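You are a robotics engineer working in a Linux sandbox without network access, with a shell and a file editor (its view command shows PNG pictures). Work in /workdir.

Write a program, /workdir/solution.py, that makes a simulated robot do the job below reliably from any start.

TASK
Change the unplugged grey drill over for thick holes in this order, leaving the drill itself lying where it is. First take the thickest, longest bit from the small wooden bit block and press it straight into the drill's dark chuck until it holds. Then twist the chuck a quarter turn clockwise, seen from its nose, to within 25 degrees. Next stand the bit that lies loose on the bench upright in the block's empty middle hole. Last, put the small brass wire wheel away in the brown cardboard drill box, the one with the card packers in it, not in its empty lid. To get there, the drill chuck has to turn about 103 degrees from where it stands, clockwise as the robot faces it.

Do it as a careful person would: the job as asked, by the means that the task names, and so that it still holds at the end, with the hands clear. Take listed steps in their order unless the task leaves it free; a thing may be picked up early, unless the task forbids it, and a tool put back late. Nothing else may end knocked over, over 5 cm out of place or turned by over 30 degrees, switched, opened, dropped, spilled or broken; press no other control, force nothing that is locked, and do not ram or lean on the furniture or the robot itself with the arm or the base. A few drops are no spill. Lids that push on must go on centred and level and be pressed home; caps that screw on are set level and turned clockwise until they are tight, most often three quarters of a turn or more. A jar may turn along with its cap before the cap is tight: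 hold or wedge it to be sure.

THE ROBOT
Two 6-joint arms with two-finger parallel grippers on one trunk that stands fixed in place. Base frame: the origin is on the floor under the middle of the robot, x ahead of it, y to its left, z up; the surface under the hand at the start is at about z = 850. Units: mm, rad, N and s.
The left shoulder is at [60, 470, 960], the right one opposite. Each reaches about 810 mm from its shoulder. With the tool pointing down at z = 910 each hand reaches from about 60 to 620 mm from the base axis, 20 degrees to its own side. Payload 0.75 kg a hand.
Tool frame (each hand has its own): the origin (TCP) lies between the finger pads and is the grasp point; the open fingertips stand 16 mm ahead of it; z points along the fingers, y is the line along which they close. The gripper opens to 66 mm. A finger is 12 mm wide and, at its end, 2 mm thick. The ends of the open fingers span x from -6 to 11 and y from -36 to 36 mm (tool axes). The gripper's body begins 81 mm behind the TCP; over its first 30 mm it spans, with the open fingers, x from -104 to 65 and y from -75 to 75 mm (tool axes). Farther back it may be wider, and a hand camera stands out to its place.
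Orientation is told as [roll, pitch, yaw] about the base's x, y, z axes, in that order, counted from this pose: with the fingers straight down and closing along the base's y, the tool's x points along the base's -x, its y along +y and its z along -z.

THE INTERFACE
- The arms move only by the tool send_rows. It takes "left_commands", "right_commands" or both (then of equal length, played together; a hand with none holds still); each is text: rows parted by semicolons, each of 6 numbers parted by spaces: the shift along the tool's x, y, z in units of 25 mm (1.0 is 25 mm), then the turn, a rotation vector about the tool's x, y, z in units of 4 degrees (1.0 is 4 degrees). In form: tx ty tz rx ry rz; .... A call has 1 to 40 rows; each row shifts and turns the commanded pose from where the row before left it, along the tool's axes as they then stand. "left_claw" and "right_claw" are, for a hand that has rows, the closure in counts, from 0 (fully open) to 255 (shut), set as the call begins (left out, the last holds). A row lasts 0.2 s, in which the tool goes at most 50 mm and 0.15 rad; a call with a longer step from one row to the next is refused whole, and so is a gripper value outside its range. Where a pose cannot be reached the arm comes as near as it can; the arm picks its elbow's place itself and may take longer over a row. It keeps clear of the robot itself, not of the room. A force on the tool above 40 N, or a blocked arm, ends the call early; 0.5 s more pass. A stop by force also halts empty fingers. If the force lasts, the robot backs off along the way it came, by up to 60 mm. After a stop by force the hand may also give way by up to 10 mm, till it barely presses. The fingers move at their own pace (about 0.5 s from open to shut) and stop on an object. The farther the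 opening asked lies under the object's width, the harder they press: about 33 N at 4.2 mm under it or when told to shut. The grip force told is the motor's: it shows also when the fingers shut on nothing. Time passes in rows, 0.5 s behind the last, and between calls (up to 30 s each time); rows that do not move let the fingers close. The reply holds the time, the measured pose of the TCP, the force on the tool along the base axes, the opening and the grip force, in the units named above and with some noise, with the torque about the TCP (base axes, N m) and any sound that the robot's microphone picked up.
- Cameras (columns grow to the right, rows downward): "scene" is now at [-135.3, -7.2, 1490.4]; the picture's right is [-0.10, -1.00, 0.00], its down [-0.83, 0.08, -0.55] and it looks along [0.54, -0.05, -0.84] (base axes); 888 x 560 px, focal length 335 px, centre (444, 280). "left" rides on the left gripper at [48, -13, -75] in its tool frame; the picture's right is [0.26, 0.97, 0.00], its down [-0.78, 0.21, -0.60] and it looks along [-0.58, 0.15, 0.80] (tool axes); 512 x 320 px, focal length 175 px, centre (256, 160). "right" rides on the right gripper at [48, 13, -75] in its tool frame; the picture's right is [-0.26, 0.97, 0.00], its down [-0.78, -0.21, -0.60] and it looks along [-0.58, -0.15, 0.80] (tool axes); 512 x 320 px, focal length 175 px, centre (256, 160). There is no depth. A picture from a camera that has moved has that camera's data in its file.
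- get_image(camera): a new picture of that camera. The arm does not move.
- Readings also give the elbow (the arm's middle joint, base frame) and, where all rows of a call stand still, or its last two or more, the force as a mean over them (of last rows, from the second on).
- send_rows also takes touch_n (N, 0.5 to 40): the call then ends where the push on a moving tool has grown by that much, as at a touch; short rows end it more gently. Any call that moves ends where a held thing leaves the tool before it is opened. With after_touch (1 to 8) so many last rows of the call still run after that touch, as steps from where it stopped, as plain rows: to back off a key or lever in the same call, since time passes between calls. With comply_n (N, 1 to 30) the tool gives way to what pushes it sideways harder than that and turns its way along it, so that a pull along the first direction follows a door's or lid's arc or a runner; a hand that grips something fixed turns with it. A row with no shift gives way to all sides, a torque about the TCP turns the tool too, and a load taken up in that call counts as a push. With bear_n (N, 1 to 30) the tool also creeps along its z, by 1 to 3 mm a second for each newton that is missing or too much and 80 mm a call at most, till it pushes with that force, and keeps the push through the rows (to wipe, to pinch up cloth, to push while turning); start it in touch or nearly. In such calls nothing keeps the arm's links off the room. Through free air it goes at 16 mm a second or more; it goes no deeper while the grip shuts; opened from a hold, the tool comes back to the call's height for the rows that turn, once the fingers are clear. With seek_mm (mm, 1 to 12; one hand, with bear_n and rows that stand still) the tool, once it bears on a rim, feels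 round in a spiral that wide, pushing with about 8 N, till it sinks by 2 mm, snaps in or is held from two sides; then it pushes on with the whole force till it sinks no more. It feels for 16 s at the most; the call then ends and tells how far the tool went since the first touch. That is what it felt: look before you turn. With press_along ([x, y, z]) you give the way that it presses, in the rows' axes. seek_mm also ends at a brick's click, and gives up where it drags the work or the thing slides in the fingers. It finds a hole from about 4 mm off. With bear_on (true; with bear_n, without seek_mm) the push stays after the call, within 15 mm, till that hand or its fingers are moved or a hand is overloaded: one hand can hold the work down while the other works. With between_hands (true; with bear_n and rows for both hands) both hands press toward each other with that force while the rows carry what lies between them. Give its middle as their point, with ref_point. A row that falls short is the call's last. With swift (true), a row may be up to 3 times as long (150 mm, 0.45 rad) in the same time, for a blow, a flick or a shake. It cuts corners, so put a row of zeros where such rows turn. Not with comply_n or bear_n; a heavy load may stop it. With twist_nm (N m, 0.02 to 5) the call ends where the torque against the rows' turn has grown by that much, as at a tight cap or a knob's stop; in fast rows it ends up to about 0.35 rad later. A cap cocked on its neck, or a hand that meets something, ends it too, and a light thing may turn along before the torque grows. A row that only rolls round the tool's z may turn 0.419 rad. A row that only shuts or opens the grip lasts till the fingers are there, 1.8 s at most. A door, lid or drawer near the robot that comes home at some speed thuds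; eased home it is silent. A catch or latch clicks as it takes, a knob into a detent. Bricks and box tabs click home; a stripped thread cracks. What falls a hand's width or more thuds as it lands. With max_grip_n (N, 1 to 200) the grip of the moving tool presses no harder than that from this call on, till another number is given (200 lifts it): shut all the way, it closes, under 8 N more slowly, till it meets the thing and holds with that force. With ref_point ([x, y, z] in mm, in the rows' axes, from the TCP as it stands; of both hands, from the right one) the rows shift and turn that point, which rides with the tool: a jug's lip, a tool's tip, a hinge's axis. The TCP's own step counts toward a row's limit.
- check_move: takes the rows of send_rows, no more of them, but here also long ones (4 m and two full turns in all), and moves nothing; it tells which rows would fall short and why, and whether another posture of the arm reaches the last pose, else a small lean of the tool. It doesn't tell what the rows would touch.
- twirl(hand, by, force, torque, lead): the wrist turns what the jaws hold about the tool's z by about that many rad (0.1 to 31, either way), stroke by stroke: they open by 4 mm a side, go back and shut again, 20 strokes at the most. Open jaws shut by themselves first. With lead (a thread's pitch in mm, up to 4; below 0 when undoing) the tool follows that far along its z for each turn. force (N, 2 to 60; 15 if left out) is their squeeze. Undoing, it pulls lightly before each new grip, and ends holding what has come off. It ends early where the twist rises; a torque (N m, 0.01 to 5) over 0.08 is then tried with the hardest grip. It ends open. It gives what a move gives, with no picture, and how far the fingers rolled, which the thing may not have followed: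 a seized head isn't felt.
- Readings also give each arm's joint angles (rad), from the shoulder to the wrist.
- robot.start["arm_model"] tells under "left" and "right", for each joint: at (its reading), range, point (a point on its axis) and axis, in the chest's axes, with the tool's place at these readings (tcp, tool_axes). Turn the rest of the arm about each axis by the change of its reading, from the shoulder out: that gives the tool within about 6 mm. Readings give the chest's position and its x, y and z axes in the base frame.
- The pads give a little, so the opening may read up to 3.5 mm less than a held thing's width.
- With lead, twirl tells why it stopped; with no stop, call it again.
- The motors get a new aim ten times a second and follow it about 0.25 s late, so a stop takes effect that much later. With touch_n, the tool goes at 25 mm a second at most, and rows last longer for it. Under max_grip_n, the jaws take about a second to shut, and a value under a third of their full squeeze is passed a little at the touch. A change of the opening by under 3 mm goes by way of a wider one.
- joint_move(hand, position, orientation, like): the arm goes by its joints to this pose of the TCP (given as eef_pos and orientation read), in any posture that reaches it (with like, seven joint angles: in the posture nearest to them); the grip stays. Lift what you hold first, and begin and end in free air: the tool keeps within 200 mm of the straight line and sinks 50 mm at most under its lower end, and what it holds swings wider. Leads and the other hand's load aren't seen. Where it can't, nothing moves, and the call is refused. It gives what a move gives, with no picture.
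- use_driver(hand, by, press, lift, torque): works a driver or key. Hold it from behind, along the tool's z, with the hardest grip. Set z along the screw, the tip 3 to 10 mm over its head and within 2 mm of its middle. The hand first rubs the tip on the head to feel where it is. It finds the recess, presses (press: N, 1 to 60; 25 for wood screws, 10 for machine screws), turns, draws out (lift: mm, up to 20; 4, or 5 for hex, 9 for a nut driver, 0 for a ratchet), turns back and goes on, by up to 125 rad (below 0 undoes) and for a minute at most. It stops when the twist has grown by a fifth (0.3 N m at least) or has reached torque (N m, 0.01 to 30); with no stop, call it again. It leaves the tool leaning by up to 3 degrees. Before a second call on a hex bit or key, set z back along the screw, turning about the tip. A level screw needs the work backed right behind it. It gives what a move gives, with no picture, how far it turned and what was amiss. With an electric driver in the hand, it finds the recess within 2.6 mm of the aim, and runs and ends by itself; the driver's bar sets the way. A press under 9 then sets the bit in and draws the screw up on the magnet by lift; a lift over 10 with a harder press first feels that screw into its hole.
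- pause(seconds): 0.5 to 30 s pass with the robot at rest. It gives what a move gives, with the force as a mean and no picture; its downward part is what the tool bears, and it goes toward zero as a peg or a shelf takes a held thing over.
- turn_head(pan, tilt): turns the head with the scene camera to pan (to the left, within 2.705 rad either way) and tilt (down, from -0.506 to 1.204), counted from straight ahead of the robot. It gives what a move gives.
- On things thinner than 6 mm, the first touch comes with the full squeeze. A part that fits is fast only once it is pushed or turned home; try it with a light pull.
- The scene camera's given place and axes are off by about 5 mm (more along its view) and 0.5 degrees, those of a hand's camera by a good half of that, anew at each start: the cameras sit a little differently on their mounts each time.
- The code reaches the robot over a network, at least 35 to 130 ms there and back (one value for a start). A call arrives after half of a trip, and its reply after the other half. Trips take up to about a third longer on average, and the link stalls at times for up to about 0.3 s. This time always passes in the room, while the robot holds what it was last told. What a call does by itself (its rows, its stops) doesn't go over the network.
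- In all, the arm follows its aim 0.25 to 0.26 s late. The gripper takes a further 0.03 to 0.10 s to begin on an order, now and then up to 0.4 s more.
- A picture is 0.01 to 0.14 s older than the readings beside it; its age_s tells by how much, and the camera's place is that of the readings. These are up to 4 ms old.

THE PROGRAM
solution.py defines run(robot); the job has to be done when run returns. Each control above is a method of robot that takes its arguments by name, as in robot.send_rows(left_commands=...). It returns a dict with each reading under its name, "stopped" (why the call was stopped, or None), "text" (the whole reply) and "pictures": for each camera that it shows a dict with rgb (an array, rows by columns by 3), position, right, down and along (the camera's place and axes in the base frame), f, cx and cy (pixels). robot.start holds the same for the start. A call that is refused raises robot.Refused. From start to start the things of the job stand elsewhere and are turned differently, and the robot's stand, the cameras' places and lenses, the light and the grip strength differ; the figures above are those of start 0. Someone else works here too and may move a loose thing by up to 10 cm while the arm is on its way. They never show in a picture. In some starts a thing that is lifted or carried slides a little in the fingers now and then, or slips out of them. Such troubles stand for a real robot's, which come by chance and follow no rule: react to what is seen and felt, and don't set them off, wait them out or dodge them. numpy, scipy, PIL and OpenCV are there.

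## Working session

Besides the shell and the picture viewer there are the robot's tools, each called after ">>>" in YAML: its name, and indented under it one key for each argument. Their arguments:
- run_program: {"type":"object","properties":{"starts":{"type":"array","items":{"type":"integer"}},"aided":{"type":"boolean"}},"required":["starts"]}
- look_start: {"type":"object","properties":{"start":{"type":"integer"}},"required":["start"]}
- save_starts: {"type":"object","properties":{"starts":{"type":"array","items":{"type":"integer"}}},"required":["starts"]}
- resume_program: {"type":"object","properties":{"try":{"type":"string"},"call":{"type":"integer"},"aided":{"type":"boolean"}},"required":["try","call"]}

Start 0 reads:
time: 0.0
left_eef_pos: [282.6, 67.1, 1108.2]
left_orientation: [0.01, 0.007, -0.002]
left_force: [-0.2, 0.2, 0.1]
left_ft_torque: [0.02, 0.02, -0.02]
left_width: 66.2
left_grip_force: 0.1
left_joint angles: [1.066, 0.435, 0.0, 0.794, 0.002, 1.925, 1.065]
left_elbow: [147.9, 310.3, 1208.1]
right_eef_pos: [312.1, -279.0, 1110.2]
right_orientation: [-0.005, 0.007, 0.0]
right_force: [0.3, -0.1, -0.3]
right_ft_torque: [0.0, 0.05, 0.02]
right_width: 66.0
right_grip_force: 0.1
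right_joint angles: [0.649, -0.126, 0.0, 1.546, 0.0, 1.731, 0.648]
right_elbow: [76.4, -456.8, 1268.4]
chest position: [0.1, -0.0, 959.9]
chest axes: [[1.0, 0.0, 0.0], [0.0, 1.0, 0.0], [0.0, 0.0, 1.0]]
head pan, tilt: [-0.099, 0.991]
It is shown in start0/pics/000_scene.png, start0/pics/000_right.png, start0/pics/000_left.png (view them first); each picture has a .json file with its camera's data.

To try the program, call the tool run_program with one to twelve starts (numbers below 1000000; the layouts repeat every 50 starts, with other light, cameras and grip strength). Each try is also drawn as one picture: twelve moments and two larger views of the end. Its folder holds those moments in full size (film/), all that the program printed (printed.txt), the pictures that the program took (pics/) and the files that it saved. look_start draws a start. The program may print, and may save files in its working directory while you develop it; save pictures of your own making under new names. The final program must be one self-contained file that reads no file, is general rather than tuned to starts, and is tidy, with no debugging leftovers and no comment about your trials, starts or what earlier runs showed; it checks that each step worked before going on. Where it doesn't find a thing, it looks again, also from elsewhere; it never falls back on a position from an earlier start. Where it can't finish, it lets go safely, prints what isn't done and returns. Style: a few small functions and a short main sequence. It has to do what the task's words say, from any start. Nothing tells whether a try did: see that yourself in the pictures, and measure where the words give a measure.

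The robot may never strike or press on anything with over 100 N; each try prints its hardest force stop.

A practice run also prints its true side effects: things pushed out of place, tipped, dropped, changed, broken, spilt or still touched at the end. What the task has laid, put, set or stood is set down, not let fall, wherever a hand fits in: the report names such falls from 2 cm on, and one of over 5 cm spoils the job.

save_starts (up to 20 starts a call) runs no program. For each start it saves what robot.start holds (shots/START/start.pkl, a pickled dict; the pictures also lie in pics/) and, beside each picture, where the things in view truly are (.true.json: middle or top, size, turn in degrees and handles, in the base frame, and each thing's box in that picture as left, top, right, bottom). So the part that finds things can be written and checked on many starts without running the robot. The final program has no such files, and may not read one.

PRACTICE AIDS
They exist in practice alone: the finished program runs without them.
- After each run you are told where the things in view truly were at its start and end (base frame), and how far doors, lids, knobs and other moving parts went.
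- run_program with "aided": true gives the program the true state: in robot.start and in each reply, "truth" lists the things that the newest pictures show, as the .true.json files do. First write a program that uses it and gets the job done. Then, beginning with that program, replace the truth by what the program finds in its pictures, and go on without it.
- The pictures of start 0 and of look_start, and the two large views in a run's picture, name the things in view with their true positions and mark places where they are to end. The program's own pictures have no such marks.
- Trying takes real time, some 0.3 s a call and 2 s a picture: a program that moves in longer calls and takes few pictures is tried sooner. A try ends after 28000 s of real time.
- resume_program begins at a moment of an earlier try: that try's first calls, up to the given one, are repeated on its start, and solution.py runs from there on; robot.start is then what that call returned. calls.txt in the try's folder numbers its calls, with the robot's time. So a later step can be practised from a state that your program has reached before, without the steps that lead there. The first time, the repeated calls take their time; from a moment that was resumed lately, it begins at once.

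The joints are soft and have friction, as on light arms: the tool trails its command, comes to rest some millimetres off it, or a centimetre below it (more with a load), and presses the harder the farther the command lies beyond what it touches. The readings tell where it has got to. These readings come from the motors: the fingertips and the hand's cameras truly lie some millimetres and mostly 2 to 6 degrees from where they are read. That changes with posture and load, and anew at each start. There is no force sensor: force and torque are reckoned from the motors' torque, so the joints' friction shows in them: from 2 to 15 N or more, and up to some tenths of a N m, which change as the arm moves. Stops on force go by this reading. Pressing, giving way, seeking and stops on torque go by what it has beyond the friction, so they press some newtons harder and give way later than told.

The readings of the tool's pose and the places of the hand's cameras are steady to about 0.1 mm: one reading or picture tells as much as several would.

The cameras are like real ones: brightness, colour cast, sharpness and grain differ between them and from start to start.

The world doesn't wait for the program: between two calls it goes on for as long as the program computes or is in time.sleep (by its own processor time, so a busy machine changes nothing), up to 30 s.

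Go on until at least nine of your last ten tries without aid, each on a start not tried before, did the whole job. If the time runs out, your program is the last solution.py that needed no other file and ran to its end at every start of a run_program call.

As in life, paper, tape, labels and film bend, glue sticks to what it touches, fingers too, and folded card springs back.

```bash
cd /workdir; ls -laR . | head -50; for f in start0/pics/*.json; do echo $f; cat $f; echo; done; nproc; free -g; python3 -c "import cv2, scipy, numpy, sys; print(cv2.__version__, scipy.__version__, numpy.__version__, sys.version)"; pip list 2>/dev/null
```

```text
.:
total 16
drwxr-xr-x  4 agent agent 4096 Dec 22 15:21 .
drwxr-xr-x 22 root  root  4096 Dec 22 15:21 ..
drwxr-xr-x  2 agent agent 4096 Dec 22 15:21 pics
drwxr-xr-x  3 agent agent 4096 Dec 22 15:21 start0

./pics:
total 8
drwxr-xr-x 2 agent agent 4096 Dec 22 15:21 .
drwxr-xr-x 4 agent agent 4096 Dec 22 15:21 ..

./start0:
total 12
drwxr-xr-x 3 agent agent 4096 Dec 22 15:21 .
drwxr-xr-x 4 agent agent 4096 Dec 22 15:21 ..
drwxr-xr-x 2 agent agent 4096 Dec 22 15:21 pics

./start0/pics:
total 1216
drwxr-xr-x 2 agent agent   4096 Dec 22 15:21 .
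drwxr-xr-x 3 agent agent   4096 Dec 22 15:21 ..
-rw-r--r-- 1 agent agent    194 Jan  1  1970 000_left.json
-rw-r--r-- 1 agent agent 240575 Jan  1  1970 000_left.png
-rw-r--r-- 1 agent agent    198 Jan  1  1970 000_right.json
-rw-r--r-- 1 agent agent 243893 Jan  1  1970 000_right.png
-rw-r--r-- 1 agent agent    196 Jan  1  1970 000_scene.json
-rw-r--r-- 1 agent agent 733311 Jan  1  1970 000_scene.png
start0/pics/000_left.json
{"position": [234.7, 54.4, 1182.7], "right": [-0.2543, 0.967, 0.0122], "down": [0.7806, 0.1977, 0.5928], "along": [0.5709, 0.1603, -0.8052], "f": 174.9, "cx": 256.0, "cy": 160.0, "age_s": 0.116}
start0/pics/000_right.json
{"position": [264.2, -266.3, 1185.9], "right": [0.2567, 0.9665, -0.0072], "down": [0.7802, -0.2027, 0.5918], "along": [0.5704, -0.1576, -0.806], "f": 174.9, "cx": 256.0, "cy": 160.0, "age_s": 0.089}
start0/pics/000_scene.json
{"position": [-135.3, -7.2, 1490.4], "right": [-0.0992, -0.9951, 0.0], "down": [-0.8329, 0.0831, -0.5471], "along": [0.5444, -0.0543, -0.837], "f": 335.2, "cx": 444.0, "cy": 280.0, "age_s": 0.108}
2
               total        used        free      shared  buff/cache   available
Mem:               3           0           3           0           0           3
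Swap:              0           0           0
4.12.0 1.16.1 2.3.5 3.13.15 (main, Aug  5 2026, 12:25:43) [GCC 15.3.0]
```

View /workdir/start0/pics/000_scene.png

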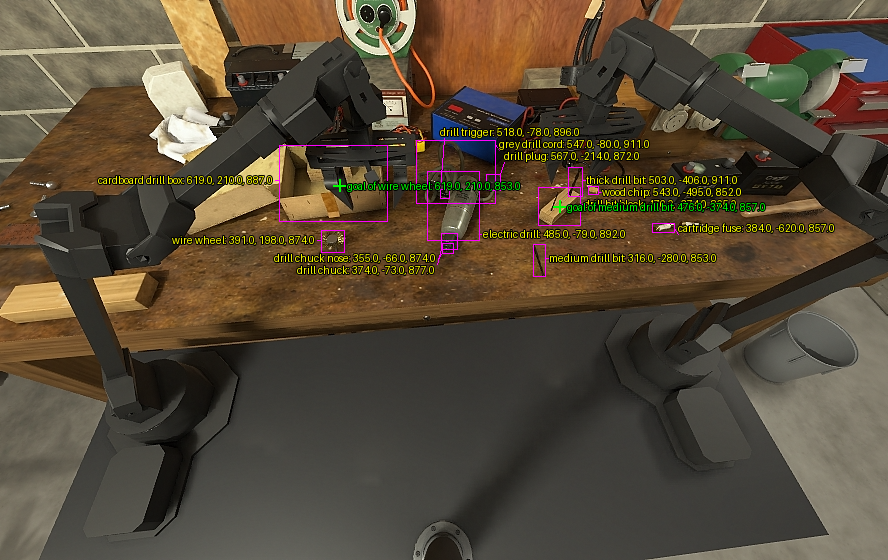

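View /workdir/start0/pics/000_right.png

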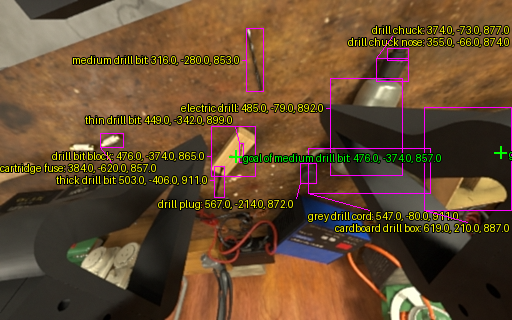

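View /workdir/start0/pics/000_left.png

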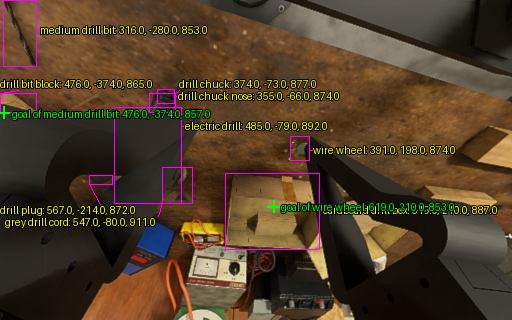

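>>> save_starts:
  starts: [0,1,2,3,4,5,6,7,8,9,10,11,12,13,14,15,16,17,18,19]

```text
shots/0: start.pkl, pics/000_scene.true.json, pics/000_right.true.json, pics/000_left.true.json
shots/1: start.pkl, pics/000_scene.true.json, pics/000_right.true.json, pics/000_left.true.json
shots/2: start.pkl, pics/000_scene.true.json, pics/000_right.true.json, pics/000_left.true.json
shots/3: start.pkl, pics/000_scene.true.json, pics/000_right.true.json, pics/000_left.true.json
shots/4: start.pkl, pics/000_scene.true.json, pics/000_right.true.json, pics/000_left.true.json
shots/5: start.pkl, pics/000_scene.true.json, pics/000_right.true.json, pics/000_left.true.json
shots/6: start.pkl, pics/000_scene.true.json, pics/000_right.true.json, pics/000_left.true.json
shots/7: start.pkl, pics/000_scene.true.json, pics/000_right.true.json, pics/000_left.true.json
shots/8: start.pkl, pics/000_scene.true.json, pics/000_right.true.json, pics/000_left.true.json
shots/9: start.pkl, pics/000_scene.true.json, pics/000_right.true.json, pics/000_left.true.json
shots/10: start.pkl, pics/000_scene.true.json, pics/000_right.true.json, pics/000_left.true.json
shots/11: start.pkl, pics/000_scene.true.json, pics/000_right.true.json, pics/000_left.true.json
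shots/12: start.pkl, pics/000_scene.true.json, pics/000_right.true.json, pics/000_left.true.json
shots/13: start.pkl, pics/000_scene.true.json, pics/000_right.true.json, pics/000_left.true.json
shots/14: start.pkl, pics/000_scene.true.json, pics/000_right.true.json, pics/000_left.true.json
shots/15: start.pkl, pics/000_scene.true.json, pics/000_right.true.json, pics/000_left.true.json
shots/16: start.pkl, pics/000_scene.true.json, pics/000_right.true.json, pics/000_left.true.json
shots/17: start.pkl, pics/000_scene.true.json, pics/000_right.true.json, pics/000_left.true.json
shots/18: start.pkl, pics/000_scene.true.json, pics/000_right.true.json, pics/000_left.true.json
shots/19: start.pkl, pics/000_scene.true.json, pics/000_right.true.json, pics/000_left.true.json
```

>>> save_starts:
  starts: [20,21,22,23,24,25,26,27,28,29,30,31,32,33,34,35,36,37,38,39]

```text
shots/20: start.pkl, pics/000_scene.true.json, pics/000_right.true.json, pics/000_left.true.json
shots/21: start.pkl, pics/000_scene.true.json, pics/000_right.true.json, pics/000_left.true.json
shots/22: start.pkl, pics/000_scene.true.json, pics/000_right.true.json, pics/000_left.true.json
shots/23: start.pkl, pics/000_scene.true.json, pics/000_right.true.json, pics/000_left.true.json
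shots/24: start.pkl, pics/000_scene.true.json, pics/000_right.true.json, pics/000_left.true.json
shots/25: start.pkl, pics/000_scene.true.json, pics/000_right.true.json, pics/000_left.true.json
shots/26: start.pkl, pics/000_scene.true.json, pics/000_right.true.json, pics/000_left.true.json
shots/27: start.pkl, pics/000_scene.true.json, pics/000_right.true.json, pics/000_left.true.json
shots/28: start.pkl, pics/000_scene.true.json, pics/000_right.true.json, pics/000_left.true.json
shots/29: start.pkl, pics/000_scene.true.json, pics/000_right.true.json, pics/000_left.true.json
shots/30: start.pkl, pics/000_scene.true.json, pics/000_right.true.json, pics/000_left.true.json
shots/31: start.pkl, pics/000_scene.true.json, pics/000_right.true.json, pics/000_left.true.json
shots/32: start.pkl, pics/000_scene.true.json, pics/000_right.true.json, pics/000_left.true.json
shots/33: start.pkl, pics/000_scene.true.json, pics/000_right.true.json, pics/000_left.true.json
shots/34: start.pkl, pics/000_scene.true.json, pics/000_right.true.json, pics/000_left.true.json
shots/35: start.pkl, pics/000_scene.true.json, pics/000_right.true.json, pics/000_left.true.json
shots/36: start.pkl, pics/000_scene.true.json, pics/000_right.true.json, pics/000_left.true.json
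shots/37: start.pkl, pics/000_scene.true.json, pics/000_right.true.json, pics/000_left.true.json
shots/38: start.pkl, pics/000_scene.true.json, pics/000_right.true.json, pics/000_left.true.json
shots/39: start.pkl, pics/000_scene.true.json, pics/000_right.true.json, pics/000_left.true.json
```

```bash
cd /workdir; ls shots/0 shots/0/pics; cat shots/0/pics/000_scene.true.json; python3 -c "
import pickle, numpy as np
d=pickle.load(open('shots/0/start.pkl','rb'))
for k,v in d.items():
    if k=='pictures':
        for c,p in v.items(): print(c,{a:(b.shape if hasattr(b,'shape') and a=='rgb' else b) for a,b in p.items()})
    else: print(k,repr(v))
"
```

```text
shots/0:
pics
start.pkl

shots/0/pics:
000_left.json
000_left.png
000_left.true.json
000_right.json
000_right.png
000_right.true.json
000_scene.json
000_scene.png
000_scene.true.json
{"time_s": 0.0, "things": [{"name": "drill chuck nose", "centre": [355.0, -66.0, 874.0], "size": [25.0, 25.0, 14.0], "yaw": 92.0, "tilt": 96, "foot_top_z": [859.0, 890.0], "box": [442, 243, 453, 253]}, {"name": "drill chuck", "centre": [374.0, -73.0, 877.0], "moves": "turns", "axis": [-0.93, 0.36, -0.1], "pivot": [376.0, -74.0, 877.0], "now": 12.8, "shut_open": [0.0, 360.0], "box": [441, 233, 457, 249]}, {"name": "medium drill bit", "centre": [316.0, -280.0, 853.0], "size": [6.0, 6.0, 94.0], "yaw": -90.0, "tilt": 90, "foot_top_z": [850.0, 856.0], "box": [533, 244, 545, 276]}, {"name": "bit block slot", "top": [476.0, -374.0, 857.0], "size": [7.0, 7.0], "yaw": -50.0}, {"name": "wire wheel", "centre": [391.0, 198.0, 874.0], "size": [50.0, 50.0, 49.0], "yaw": 69.0, "tilt": 0, "foot_top_z": [850.0, 899.0], "box": [321, 230, 344, 252]}, {"name": "cardboard drill box", "top": [619.0, 210.0, 853.0], "size": [236.0, 196.0], "yaw": -85.0}, {"name":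 "thin drill bit", "centre": [449.0, -342.0, 899.0], "size": [4.0, 4.0, 82.0], "yaw": -50.0, "tilt": 0, "foot_top_z": [858.0, 940.0]}, {"name": "thick drill bit", "centre": [503.0, -406.0, 911.0], "size": [8.0, 8.0, 106.0], "yaw": -50.0, "tilt": 0, "foot_top_z": [858.0, 964.0], "box": [568, 167, 582, 196]}, {"name": "drill bit block", "centre": [476.0, -374.0, 865.0], "size": [120.0, 40.0, 30.0], "yaw": -50.0, "tilt": 0, "foot_top_z": [850.0, 880.0], "box": [538, 187, 580, 225]}, {"name": "electric drill", "centre": [485.0, -79.0, 892.0], "size": [180.0, 138.0, 67.0], "yaw": -21.0, "tilt": 9, "foot_top_z": [841.0, 942.0], "box": [427, 171, 479, 240]}, {"name": "drill trigger", "centre": [518.0, -78.0, 896.0], "handles": [[510.0, -75.0, 895.0]], "moves": "slides", "axis": [0.93, -0.36, 0.1], "now": -0.0, "shut_open": [0.0, 7.0], "box": [440, 189, 449, 198]}, {"name": "drill plug", "centre": [567.0, -214.0, 872.0], "size": [37.0, 50.0, 42.0], "yaw": -102.0, "tilt": 11, "foot_top_z": [845.0, 898.0], "box": [486, 174, 500, 190]}, {"name": "grey drill cord", "centre": [547.0, -80.0, 911.0], "corners": [[640.0, -67.0, 869.0], [555.0, -13.0, 920.0], [489.0, -85.0, 1000.0], [542.0, -208.0, 876.0]], "top_z": 1028.0, "box": [416, 140, 495, 203]}, {"name": "wood chip", "centre": [543.0, -495.0, 852.0], "size": [27.0, 22.0, 4.0], "yaw": -120.0, "tilt": 0, "foot_top_z": [850.0, 854.0], "box": [588, 186, 598, 194]}, {"name": "cardboard drill box", "centre": [619.0, 210.0, 887.0], "size": [250.0, 210.0, 74.0], "yaw": -85.0, "tilt": 0, "foot_top_z": [850.0, 924.0], "box": [279, 145, 387, 221]}, {"name": "cartridge fuse", "centre": [384.0, -620.0, 857.0], "size": [51.0, 15.0, 15.0], "yaw": -80.0, "tilt": 5, "foot_top_z": [849.0, 865.0], "box": [652, 223, 674, 232]}]}stopped None
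text 'time: 0.0\nleft_eef_pos: [282.6, 67.1, 1108.2]\nleft_orientation: [0.01, 0.007, -0.002]\nleft_force: [-0.2, 0.2, 0.1]\nleft_ft_torque: [0.02, 0.02, -0.02]\nleft_width: 66.2\nleft_grip_force: 0.1\nleft_joint angles: [1.066, 0.435, 0.0, 0.794, 0.002, 1.925, 1.065]\nleft_elbow: [147.9, 310.3, 1208.1]\nright_eef_pos: [312.1, -279.0, 1110.2]\nright_orientation: [-0.005, 0.007, 0.0]\nright_force: [0.3, -0.1, -0.3]\nright_ft_torque: [0.0, 0.05, 0.02]\nright_width: 66.0\nright_grip_force: 0.1\nright_joint angles: [0.649, -0.126, 0.0, 1.546, 0.0, 1.731, 0.648]\nright_elbow: [76.4, -456.8, 1268.4]\nchest position: [0.1, -0.0, 959.9]\nchest axes: [[1.0, 0.0, 0.0], [0.0, 1.0, 0.0], [0.0, 0.0, 1.0]]\nhead pan, tilt: [-0.099, 0.991]'
time 0.0
left_eef_pos [282.6, 67.1, 1108.2]
left_orientation [0.01, 0.007, -0.002]
left_force [-0.2, 0.2, 0.1]
left_ft_torque [0.02, 0.02, -0.02]
left_width 66.2
left_grip_force 0.1
left_joint angles [1.066, 0.435, 0.0, 0.794, 0.002, 1.925, 1.065]
left_elbow [147.9, 310.3, 1208.1]
right_eef_pos [312.1, -279.0, 1110.2]
right_orientation [-0.005, 0.007, 0.0]
right_force [0.3, -0.1, -0.3]
right_ft_torque [0.0, 0.05, 0.02]
right_width 66.0
right_grip_force 0.1
right_joint angles [0.649, -0.126, 0.0, 1.546, 0.0, 1.731, 0.648]
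right_elbow [76.4, -456.8, 1268.4]
chest position [0.1, -0.0, 959.9]
chest axes [[1.0, 0.0, 0.0], [0.0, 1.0, 0.0], [0.0, 0.0, 1.0]]
head pan, tilt [-0.099, 0.991]
scene {'position': array([-135.3,   -7.2, 1490.4]), 'right': array([-0.0992, -0.9951,  0.    ]), 'down': array([-0.8329,  0.0831, -0.5471]), 'along': array([ 0.5444, -0.0543, -0.837 ]), 'f': 335.2, 'cx': 444.0, 'cy': 280.0, 'age_s': 0.108, 'rgb': (560, 888, 3)}
right {'position': array([ 264.2, -266.3, 1185.9]), 'right': array([ 0.2567,  0.9665, -0.0072]), 'down': array([ 0.7802, -0.2027,  0.5918]), 'along': array([ 0.5704, -0.1576, -0.806 ]), 'f': 174.9, 'cx': 256.0, 'cy': 160.0, 'age_s': 0.089, 'rgb': (320, 512, 3)}
left {'position': array([ 234.7,   54.4, 1182.7]), 'right': array([-0.2543,  0.967 ,  0.0122]), 'down': array([0.7806, 0.1977, 0.5928]), 'along': array([ 0.5709,  0.1603, -0.8052]), 'f': 174.9, 'cx': 256.0, 'cy': 160.0, 'age_s': 0.116, 'rgb': (320, 512, 3)}
arm_model {'left': {'at': [1.06552, 0.43389, 0.0, 0.79465, 0.00192, 1.92527, 1.06395], 'range': [[-3.05433, 3.05433], [-1.81514, 1.22173], [0.0, 0.0], [0.03491, 3.10669], [-3.05433, 3.05433], [-1.8326, 2.19911], [-3.05433, 3.05433]], 'point': [[60.0, 470.0, -48.1], [60.0, 470.0, 0.0], [60.0, 470.0, 0.0], [147.2, 312.4, 247.2], [238.4, 147.5, 314.3], [284.0, 65.1, 347.8], [283.2, 66.1, 243.1]], 'axis': [[0.0, 0.0, -1.0], [0.8751, 0.484, 0.0], [0.0, 0.0, 0.0], [0.8751, 0.484, 0.0], [-0.4559, 0.8243, -0.3356], [0.8754, 0.4834, -0.0018], [0.0075, -0.0098, 0.9999]], 'slides': [False, False, False, False, False, False, False], 'tcp': [282.6, 67.0, 148.1], 'tool_axes': [[-1.0, 0.0015, 0.0068], [0.0015, 1.0, 0.0098], [-0.0067, 0.0098, -0.9999]]}, 'right': {'at': [0.64856, -0.12549, 0.0, 1.54566, -0.00035, 1.73102, 0.64804], 'range': [[-3.05433, 3.05433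], [-1.81514, 1.22173], [0.0, 0.0], [0.03491, 3.10669], [-3.05433, 3.05433], [-1.8326, 2.19911], [-3.05433, 3.05433]], 'point': [[60.0, -470.0, -48.0], [60.0, -470.0, 0.0], [60.0, -470.0, 0.0], [77.1, -457.0, 305.1], [234.7, -337.6, 335.1], [313.5, -277.9, 350.1], [312.8, -278.5, 245.4]], 'axis': [[0.0, 0.0, 1.0], [-0.604, 0.797, 0.0], [0.0, 0.0, 0.0], [-0.604, 0.797, 0.0], [0.788, 0.5971, 0.1501], [-0.604, 0.797, -0.0003], [-0.0074, -0.006, -1.0]], 'slides': [False, False, False, False, False, False, False], 'tcp': [312.1, -279.1, 150.4], 'tool_axes': [[-1.0, 0.0004, 0.0066], [0.0003, 1.0, -0.0061], [-0.0066, -0.006, -1.0]]}}
```

>>> save_starts:
  starts: [40,41,42,43,44,45,46,47,48,49]

```text
shots/40: start.pkl, pics/000_scene.true.json, pics/000_right.true.json, pics/000_left.true.json
shots/41: start.pkl, pics/000_scene.true.json, pics/000_right.true.json, pics/000_left.true.json
shots/42: start.pkl, pics/000_scene.true.json, pics/000_right.true.json, pics/000_left.true.json
shots/43: start.pkl, pics/000_scene.true.json, pics/000_right.true.json, pics/000_left.true.json
shots/44: start.pkl, pics/000_scene.true.json, pics/000_right.true.json, pics/000_left.true.json
shots/45: start.pkl, pics/000_scene.true.json, pics/000_right.true.json, pics/000_left.true.json
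shots/46: start.pkl, pics/000_scene.true.json, pics/000_right.true.json, pics/000_left.true.json
shots/47: start.pkl, pics/000_scene.true.json, pics/000_right.true.json, pics/000_left.true.json
shots/48: start.pkl, pics/000_scene.true.json, pics/000_right.true.json, pics/000_left.true.json
shots/49: start.pkl, pics/000_scene.true.json, pics/000_right.true.json, pics/000_left.true.json
```

```bash
cd /workdir; mkdir -p tools view; cat > tools/summ.py <<'E'
import json,sys,glob,pickle
for s in range(50):
    th={}
    try:
        for c in ['scene','left','right']:
            for t in json.load(open(f'shots/{s}/pics/000_{c}.true.json'))['things']:
                k=t['name']+('_top' if 'top' in t else '')
                th[k]=t
    except Exception as e: continue
    def f(n):
        t=th.get(n)
        if not t: return n[:5]+' --'
        return '%s y%d'%([int(x) for x in t['centre']],t.get('yaw',0))
    ch=th.get('drill chuck',{})
    print(s,'nose',f('drill chuck nose'),ch.get('axis'),ch.get('now'),'| blk',f('drill bit block'),'| thick',f('thick drill bit'),'| med',f('medium drill bit'),'| wheel',f('wire wheel'),'| box',f('cardboard drill box'))
E
python3 tools/summ.py
```

```text
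0 nose [355, -66, 874] y92 [-0.93, 0.36, -0.1] 12.8 | blk [476, -374, 865] y-50 | thick [503, -406, 911] y-50 | med [316, -280, 853] y-90 | wheel [391, 198, 874] y69 | box [619, 210, 887] y-85
1 nose [367, -70, 883] y90 [-1.0, 0.01, 0.0] 1.0 | blk [343, -209, 865] y-23 | thick [382, -225, 911] y-23 | med [316, -280, 853] y-90 | wheel [403, 71, 874] y-71 | box [619, 210, 887] y-85
2 nose [367, -19, 883] y89 [-1.0, 0.01, 0.0] 1.2 | blk [370, -375, 865] y172 | thick [328, -369, 911] y172 | med [316, -230, 853] y-90 | wheel [249, 142, 874] y158 | box cardb --
3 nose [367, 30, 883] y90 [-1.0, 0.01, 0.0] 1.1 | blk [445, -328, 865] y-19 | thick [485, -342, 911] y-19 | med [316, -180, 853] y-90 | wheel [451, 239, 874] y22 | box cardb --
4 nose [417, -20, 883] y90 [-1.0, 0.01, 0.0] 1.1 | blk [519, -146, 865] y27 | thick [556, -127, 911] y27 | med [366, -230, 853] y-90 | wheel [395, 93, 874] y5 | box cardb --
5 nose [367, 30, 883] y90 [-1.0, 0.01, 0.0] 1.1 | blk [375, -251, 865] y-37 | thick [408, -276, 911] y-37 | med [316, -180, 853] y-90 | wheel [250, 257, 874] y-129 | box cardb --
6 nose [367, -20, 883] y90 [-1.0, 0.01, 0.0] 1.0 | blk [459, -128, 865] y-178 | thick [417, -130, 911] y-178 | med [316, -230, 853] y-90 | wheel [402, 235, 874] y61 | box cardb --
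7 nose [355, 34, 874] y92 [-0.93, 0.36, -0.1] 12.8 | blk [480, -162, 865] y66 | thick [497, -124, 911] y66 | med [316, -180, 853] y-90 | wheel [446, 237, 874] y164 | box cardb --
8 nose [367, 30, 883] y90 [-1.0, 0.01, 0.0] 1.0 | blk [402, -278, 865] y-33 | thick [437, -301, 911] y-33 | med [316, -180, 853] y-90 | wheel [307, 80, 874] y-145 | box cardb --
9 nose [367, -69, 883] y89 [-1.0, 0.01, 0.0] 1.1 | blk [444, -403, 865] y-5 | thick [486, -407, 911] y-5 | med [316, -280, 853] y-90 | wheel [295, 181, 874] y172 | box cardb --
10 nose [355, -66, 874] y92 [-0.93, 0.36, -0.1] 12.8 | blk [441, -385, 865] y-50 | thick [468, -417, 911] y-50 | med [316, -280, 853] y-90 | wheel [318, 69, 874] y-128 | box [619, 210, 887] y-85
11 nose [417, -19, 883] y89 [-1.0, 0.01, 0.0] 1.1 | blk [378, -272, 865] y177 | thick [336, -270, 911] y177 | med [366, -230, 853] y-90 | wheel [375, 53, 874] y-87 | box cardb --
12 nose [367, -20, 883] y90 [-1.0, 0.01, 0.0] 1.1 | blk [445, -356, 865] y-168 | thick [404, -365, 911] y-168 | med [316, -230, 853] y-90 | wheel [344, 129, 874] y165 | box cardb --
13 nose [367, -20, 884] y90 [-1.0, 0.01, 0.0] 1.2 | blk [469, -357, 865] y-135 | thick [439, -387, 911] y-135 | med [316, -230, 853] y-90 | wheel [410, 175, 874] y-79 | box cardb --
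14 nose [367, -20, 883] y90 [-1.0, 0.01, 0.0] 1.1 | blk [487, -346, 865] y-11 | thick [528, -354, 911] y-11 | med [316, -230, 853] y-90 | wheel [402, 190, 874] y170 | box [619, 260, 887] y-85
15 nose [355, 34, 874] y92 [-0.93, 0.36, -0.1] 12.8 | blk [469, -205, 865] y-172 | thick [427, -211, 911] y-172 | med [316, -180, 853] y-90 | wheel [266, 271, 874] y25 | box [619, 310, 887] y-85
16 nose [352, 26, 875] y95 [-0.95, 0.3, -0.1] 12.9 | blk [462, -95, 865] y-178 | thick [420, -97, 911] y-179 | med [316, -180, 853] y-90 | wheel [256, 264, 874] y15 | box cardb --
17 nose [367, -20, 883] y90 [-1.0, 0.01, 0.0] 1.1 | blk [464, -371, 865] y-99 | thick [457, -412, 911] y-99 | med [316, -230, 853] y-90 | wheel [412, 278, 874] y115 | box cardb --
18 nose [367, 31, 883] y89 [-1.0, 0.01, 0.0] 1.0 | blk [414, -76, 865] y13 | thick [455, -67, 911] y13 | med [316, -180, 853] y-90 | wheel [257, 243, 874] y-141 | box [619, 310, 887] y-85
19 nose [355, -16, 874] y92 [-0.93, 0.36, -0.1] 12.8 | blk [438, -234, 865] y-175 | thick [396, -238, 911] y-175 | med [316, -230, 853] y-90 | wheel [448, 223, 874] y67 | box cardb --
20 nose [367, -20, 883] y90 [-1.0, 0.01, 0.0] 1.1 | blk [378, -330, 865] y180 | thick [336, -330, 911] y180 | med [316, -230, 853] y-90 | wheel [319, 78, 874] y-76 | box [619, 260, 887] y-85
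21 nose [367, -70, 883] y90 [-1.0, 0.01, 0.0] 1.0 | blk [439, -313, 865] y-156 | thick [401, -330, 911] y-156 | med [316, -280, 853] y-90 | wheel [278, 52, 874] y131 | box cardb --
22 nose [355, -16, 874] y92 [-0.93, 0.36, -0.1] 12.8 | blk [456, -192, 865] y-17 | thick [496, -204, 911] y-17 | med [316, -230, 853] y-90 | wheel [304, 179, 874] y-119 | box [619, 260, 887] y-85
23 nose [417, -19, 883] y89 [-1.0, 0.01, 0.0] 1.1 | blk [371, -301, 865] y-42 | thick [402, -329, 911] y-42 | med [366, -230, 853] y-90 | wheel [338, 38, 874] y-123 | box cardb --
24 nose [355, -66, 874] y92 [-0.93, 0.36, -0.1] 12.8 | blk [462, -232, 865] y106 | thick [450, -192, 911] y106 | med [316, -280, 853] y-90 | wheel [451, 176, 874] y-57 | box [619, 210, 887] y-85
25 nose [367, 31, 883] y89 [-1.0, 0.01, 0.0] 1.0 | blk [399, -318, 865] y-134 | thick [370, -348, 911] y-134 | med [316, -180, 853] y-90 | wheel [350, 248, 874] y-162 | box cardb --
26 nose [367, 29, 883] y90 [-1.0, 0.0, 0.0] 1.0 | blk [348, -92, 865] y-165 | thick [307, -103, 911] y-165 | med [316, -180, 853] y-90 | wheel [393, 212, 874] y-96 | box [619, 310, 887] y-85
27 nose [367, -21, 883] y90 [-1.0, 0.01, 0.0] 1.0 | blk [438, -262, 865] y-151 | thick [401, -282, 911] y-151 | med [316, -230, 853] y-90 | wheel [286, 225, 874] y131 | box [619, 260, 887] y-85
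28 nose [355, -66, 874] y92 [-0.93, 0.36, -0.1] 12.8 | blk [444, -284, 865] y-132 | thick [416, -315, 911] y-132 | med [316, -280, 853] y-90 | wheel [406, 144, 874] y-172 | box [619, 210, 887] y-85
29 nose [367, 30, 883] y90 [-1.0, 0.01, 0.0] 1.2 | blk [411, -246, 865] y-169 | thick [370, -254, 911] y-169 | med [316, -180, 853] y-90 | wheel [282, 272, 874] y110 | box cardb --
30 nose [367, -70, 883] y90 [-1.0, 0.01, 0.0] 1.0 | blk [393, -421, 865] y-12 | thick [434, -430, 911] y-12 | med [316, -280, 853] y-90 | wheel [342, 6, 874] y-168 | box cardb --
31 nose [367, -20, 883] y90 [-1.0, 0.01, 0.0] 1.0 | blk [456, -274, 865] y-30 | thick [492, -295, 911] y-30 | med [316, -230, 853] y-90 | wheel [329, 267, 874] y-82 | box cardb --
32 nose [355, -66, 874] y92 [-0.93, 0.36, -0.1] 12.8 | blk [470, -191, 865] y-39 | thick [503, -217, 911] y-38 | med [316, -280, 853] y-90 | wheel [406, 140, 874] y96 | box [619, 210, 887] y-85
33 nose [417, -20, 883] y90 [-1.0, 0.01, 0.0] 1.1 | blk [525, -384, 865] y-78 | thick [534, -425, 911] y-78 | med [366, -230, 853] y-90 | wheel [392, 181, 874] y-21 | box cardb --
34 nose [367, -19, 883] y89 [-1.0, 0.01, 0.0] 1.1 | blk [360, -360, 865] y-120 | thick [339, -396, 911] y-120 | med [316, -230, 853] y-90 | wheel [375, 230, 874] y-86 | box cardb --
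35 nose [367, 30, 883] y90 [-1.0, 0.01, 0.0] 1.1 | blk [392, -222, 865] y-179 | thick [350, -223, 911] y-179 | med [316, -180, 853] y-90 | wheel [303, 125, 874] y-180 | box cardb --
36 nose [367, -20, 883] y90 [-1.0, 0.01, 0.0] 1.2 | blk [417, -318, 865] y-135 | thick [387, -348, 911] y-135 | med [316, -230, 853] y-90 | wheel [442, 281, 874] y-78 | box cardb --
37 nose [417, 30, 883] y90 [-1.0, 0.01, 0.0] 1.1 | blk [498, -323, 865] y14 | thick [538, -313, 911] y15 | med [366, -180, 853] y-90 | wheel [466, 344, 874] y-151 | box cardb --
38 nose [355, -16, 874] y92 [-0.93, 0.36, -0.1] 12.8 | blk [466, -225, 865] y7 | thick [508, -220, 911] y7 | med [316, -230, 853] y-90 | wheel [319, 152, 874] y110 | box cardb --
39 nose [367, -20, 883] y90 [-1.0, 0.01, 0.0] 1.2 | blk [415, -353, 865] y-50 | thick [442, -385, 911] y-50 | med [316, -230, 853] y-90 | wheel [321, 41, 874] y-16 | box [619, 260, 887] y-85
40 nose [405, -15, 874] y92 [-0.93, 0.36, -0.1] 12.8 | blk [530, -174, 865] y94 | thick [527, -131, 911] y94 | med [366, -230, 853] y-90 | wheel [362, 157, 874] y-126 | box cardb --
41 nose [367, -20, 883] y90 [-1.0, 0.01, 0.0] 1.1 | blk [366, -144, 865] y82 | thick [372, -102, 911] y82 | med [316, -230, 853] y-90 | wheel [291, 56, 874] y175 | box [619, 260, 887] y-85
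42 nose [367, -19, 883] y89 [-1.0, 0.01, 0.0] 1.1 | blk [337, -319, 865] y-155 | thick [299, -337, 911] y-155 | med [316, -230, 853] y-90 | wheel [414, 164, 874] y-96 | box cardb --
43 nose [367, 31, 883] y89 [-1.0, 0.01, 0.0] 1.1 | blk [486, -288, 865] y-142 | thick [453, -314, 911] y-142 | med [316, -180, 853] y-90 | wheel [362, 187, 874] y58 | box cardb --
44 nose [405, -16, 874] y92 [-0.93, 0.36, -0.1] 12.8 | blk [530, -259, 865] y111 | thick [515, -220, 911] y111 | med [366, -230, 853] y-90 | wheel [356, 234, 874] y-43 | box cardb --
45 nose [355, -66, 874] y92 [-0.93, 0.36, -0.1] 12.8 | blk [450, -285, 865] y-1 | thick [492, -286, 911] y-1 | med [316, -280, 853] y-90 | wheel [270, 2, 874] y-11 | box cardb --
46 nose [367, 31, 883] y89 [-1.0, 0.01, 0.0] 1.1 | blk [454, -270, 865] y54 | thick [479, -236, 911] y54 | med [316, -180, 853] y-90 | wheel [341, 232, 874] y-174 | box cardb --
47 nose [356, -65, 874] y91 [-0.92, 0.37, -0.1] 12.7 | blk [479, -200, 865] y136 | thick [447, -174, 911] y135 | med [316, -280, 853] y-90 | wheel [341, 73, 874] y58 | box [619, 210, 887] y-85
48 nose [417, -20, 883] y90 [-1.0, 0.01, 0.0] 1.2 | blk [477, -156, 865] y-105 | thick [466, -197, 911] y-105 | med [366, -230, 853] y-90 | wheel [299, 96, 874] y144 | box cardb --
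49 nose [367, -19, 883] y89 [-1.0, 0.01, 0.0] 1.2 | blk [418, -358, 865] y132 | thick [390, -327, 911] y132 | med [316, -230, 853] y-90 | wheel [371, 271, 874] y-97 | box cardb --
```

```bash
cd /workdir; cat > tools/mont.py <<'E'
import sys,pickle,cv2,numpy as np
out=sys.argv[1]; ss=[int(x) for x in sys.argv[2:]]
ims=[]
for s in ss:
    d=pickle.load(open(f'shots/{s}/start.pkl','rb'))
    im=d['pictures']['scene']['rgb'][60:330,150:750,::-1].copy()
    im=cv2.resize(im,None,fx=1.6,fy=1.6,interpolation=cv2.INTER_CUBIC)
    cv2.putText(im,str(s),(5,25),0,0.8,(0,255,255),2)
    ims.append(im)
while len(ims)%2: ims.append(ims[0]*0)
cv2.imwrite(out,np.vstack([np.hstack(ims[i:i+2]) for i in range(0,len(ims),2)]))
E
python3 tools/mont.py view/m0.png 0 1 2 3 4 5; python3 tools/mont.py view/m1.png 6 7 16 18 26 41
python3 - <<'E'
import json,pickle
for s in [1,2,16,18,26]:
    print(s)
    th={}
    for c in ['scene','left','right']:
        for t in json.load(open(f'/workdir/shots/{s}/pics/000_{c}.true.json'))['things']:
            t.pop('box',None)
            th[t['name']+('_top' if 'top' in t else '')]=t
    if s in (1,2):
        for t in th.values(): print('  ',t)
    else: print(list(th))
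E
```

```text
1
   {'name': 'drill chuck nose', 'centre': [367.0, -70.0, 883.0], 'size': [25.0, 25.0, 14.0], 'yaw': 90.0, 'tilt': 90, 'foot_top_z': [867.0, 899.0]}
   {'name': 'drill chuck', 'centre': [387.0, -71.0, 883.0], 'moves': 'turns', 'axis': [-1.0, 0.01, 0.0], 'pivot': [390.0, -71.0, 883.0], 'now': 1.0, 'shut_open': [0.0, 360.0]}
   {'name': 'medium drill bit', 'centre': [316.0, -280.0, 853.0], 'size': [6.0, 6.0, 94.0], 'yaw': -90.0, 'tilt': 90, 'foot_top_z': [850.0, 856.0]}
   {'name': 'bit block slot', 'top': [343.0, -209.0, 857.0], 'size': [7.0, 7.0], 'yaw': -23.0}
   {'name': 'wire wheel', 'centre': [403.0, 71.0, 874.0], 'size': [50.0, 50.0, 49.0], 'yaw': -71.0, 'tilt': 0, 'foot_top_z': [850.0, 899.0]}
   {'name': 'cardboard drill box', 'top': [619.0, 210.0, 853.0], 'size': [236.0, 196.0], 'yaw': -85.0}
   {'name': 'thin drill bit', 'centre': [304.0, -193.0, 899.0], 'size': [4.0, 4.0, 82.0], 'yaw': -23.0, 'tilt': 0, 'foot_top_z': [858.0, 940.0]}
   {'name': 'thick drill bit', 'centre': [382.0, -225.0, 911.0], 'size': [8.0, 8.0, 106.0], 'yaw': -23.0, 'tilt': 0, 'foot_top_z': [858.0, 964.0]}
   {'name': 'drill bit block', 'centre': [343.0, -209.0, 865.0], 'size': [120.0, 40.0, 30.0], 'yaw': -23.0, 'tilt': 0, 'foot_top_z': [850.0, 880.0]}
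   {'name': 'electric drill', 'centre': [494.0, -37.0, 877.0], 'size': [180.0, 138.0, 67.0], 'yaw': 0.0, 'tilt': 11, 'foot_top_z': [831.0, 922.0]}
   {'name': 'drill trigger', 'centre': [525.0, -24.0, 874.0], 'handles': [[516.0, -24.0, 874.0]], 'moves': 'slides', 'axis': [1.0, -0.01, 0.0], 'now': -0.0, 'shut_open': [0.0, 7.0]}
   {'name': 'grey drill cord', 'centre': [541.0, -265.0, 896.0], 'corners': [[779.0, -356.0, 954.0], [499.0, 23.0, 865.0], [353.0, -100.0, 855.0], [633.0, -474.0, 873.0]], 'top_z': 995.0}
   {'name': 'drill plug', 'centre': [584.0, -200.0, 871.0], 'size': [37.0, 50.0, 42.0], 'yaw': -90.0, 'tilt': 1, 'foot_top_z': [850.0, 892.0]}
   {'name': 'cardboard drill box', 'centre': [619.0, 210.0, 887.0], 'size': [250.0, 210.0, 74.0], 'yaw': -85.0, 'tilt': 0, 'foot_top_z': [850.0, 924.0]}
2
   {'name': 'drill chuck nose', 'centre': [367.0, -19.0, 883.0], 'size': [25.0, 25.0, 14.0], 'yaw': 89.0, 'tilt': 90, 'foot_top_z': [867.0, 899.0]}
   {'name': 'drill chuck', 'centre': [387.0, -19.0, 883.0], 'moves': 'turns', 'axis': [-1.0, 0.01, 0.0], 'pivot': [390.0, -19.0, 883.0], 'now': 1.2, 'shut_open': [0.0, 360.0]}
   {'name': 'medium drill bit', 'centre': [316.0, -230.0, 853.0], 'size': [6.0, 6.0, 94.0], 'yaw': -90.0, 'tilt': 90, 'foot_top_z': [850.0, 856.0]}
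   {'name': 'bit block slot', 'top': [370.0, -375.0, 857.0], 'size': [7.0, 7.0], 'yaw': 172.0}
   {'name': 'wire wheel', 'centre': [249.0, 142.0, 874.0], 'size': [50.0, 50.0, 49.0], 'yaw': 158.0, 'tilt': 0, 'foot_top_z': [850.0, 899.0]}
   {'name': 'cardboard drill box', 'top': [619.0, 260.0, 853.0], 'size': [236.0, 196.0], 'yaw': -85.0}
   {'name': 'thick drill bit', 'centre': [328.0, -369.0, 911.0], 'size': [8.0, 8.0, 106.0], 'yaw': 172.0, 'tilt': 0, 'foot_top_z': [858.0, 964.0]}
   {'name': 'thin drill bit', 'centre': [412.0, -381.0, 899.0], 'size': [4.0, 4.0, 82.0], 'yaw': 172.0, 'tilt': 0, 'foot_top_z': [858.0, 940.0]}
   {'name': 'drill bit block', 'centre': [370.0, -375.0, 865.0], 'size': [120.0, 40.0, 30.0], 'yaw': 172.0, 'tilt': 0, 'foot_top_z': [850.0, 880.0]}
   {'name': 'electric drill', 'centre': [494.0, 14.0, 877.0], 'size': [180.0, 138.0, 67.0], 'yaw': -1.0, 'tilt': 11, 'foot_top_z': [831.0, 922.0]}
   {'name': 'grey drill cord', 'centre': [541.0, -216.0, 896.0], 'corners': [[779.0, -306.0, 953.0], [499.0, 74.0, 865.0], [355.0, -51.0, 855.0], [622.0, -422.0, 871.0]], 'top_z': 996.0}
   {'name': 'drill trigger', 'centre': [525.0, 26.0, 874.0], 'handles': [[516.0, 27.0, 874.0]], 'moves': 'slides', 'axis': [1.0, -0.01, 0.0], 'now': -0.0, 'shut_open': [0.0, 7.0]}
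   {'name': 'drill plug', 'centre': [584.0, -150.0, 871.0], 'size': [37.0, 50.0, 42.0], 'yaw': -90.0, 'tilt': 1, 'foot_top_z': [850.0, 892.0]}
   {'name': 'wood chip', 'centre': [543.0, -445.0, 852.0], 'size': [27.0, 22.0, 4.0], 'yaw': -120.0, 'tilt': 0, 'foot_top_z': [850.0, 854.0]}
16
['drill chuck nose', 'drill chuck', 'medium drill bit', 'bit block slot_top', 'wire wheel', 'cardboard drill box_top', 'thick drill bit', 'drill bit block', 'thin drill bit', 'electric drill', 'drill trigger', 'grey drill cord', 'drill plug']
18
['drill chuck nose', 'drill chuck', 'medium drill bit', 'bit block slot_top', 'wire wheel', 'cardboard drill box_top', 'thin drill bit', 'thick drill bit', 'drill bit block', 'electric drill', 'drill trigger', 'grey drill cord', 'drill plug', 'cardboard drill box']
26
['drill chuck nose', 'drill chuck', 'medium drill bit', 'bit block slot_top', 'wire wheel', 'cardboard drill box_top', 'thick drill bit', 'thin drill bit', 'drill bit block', 'electric drill', 'drill trigger', 'grey drill cord', 'drill plug', 'cardboard drill box']
```

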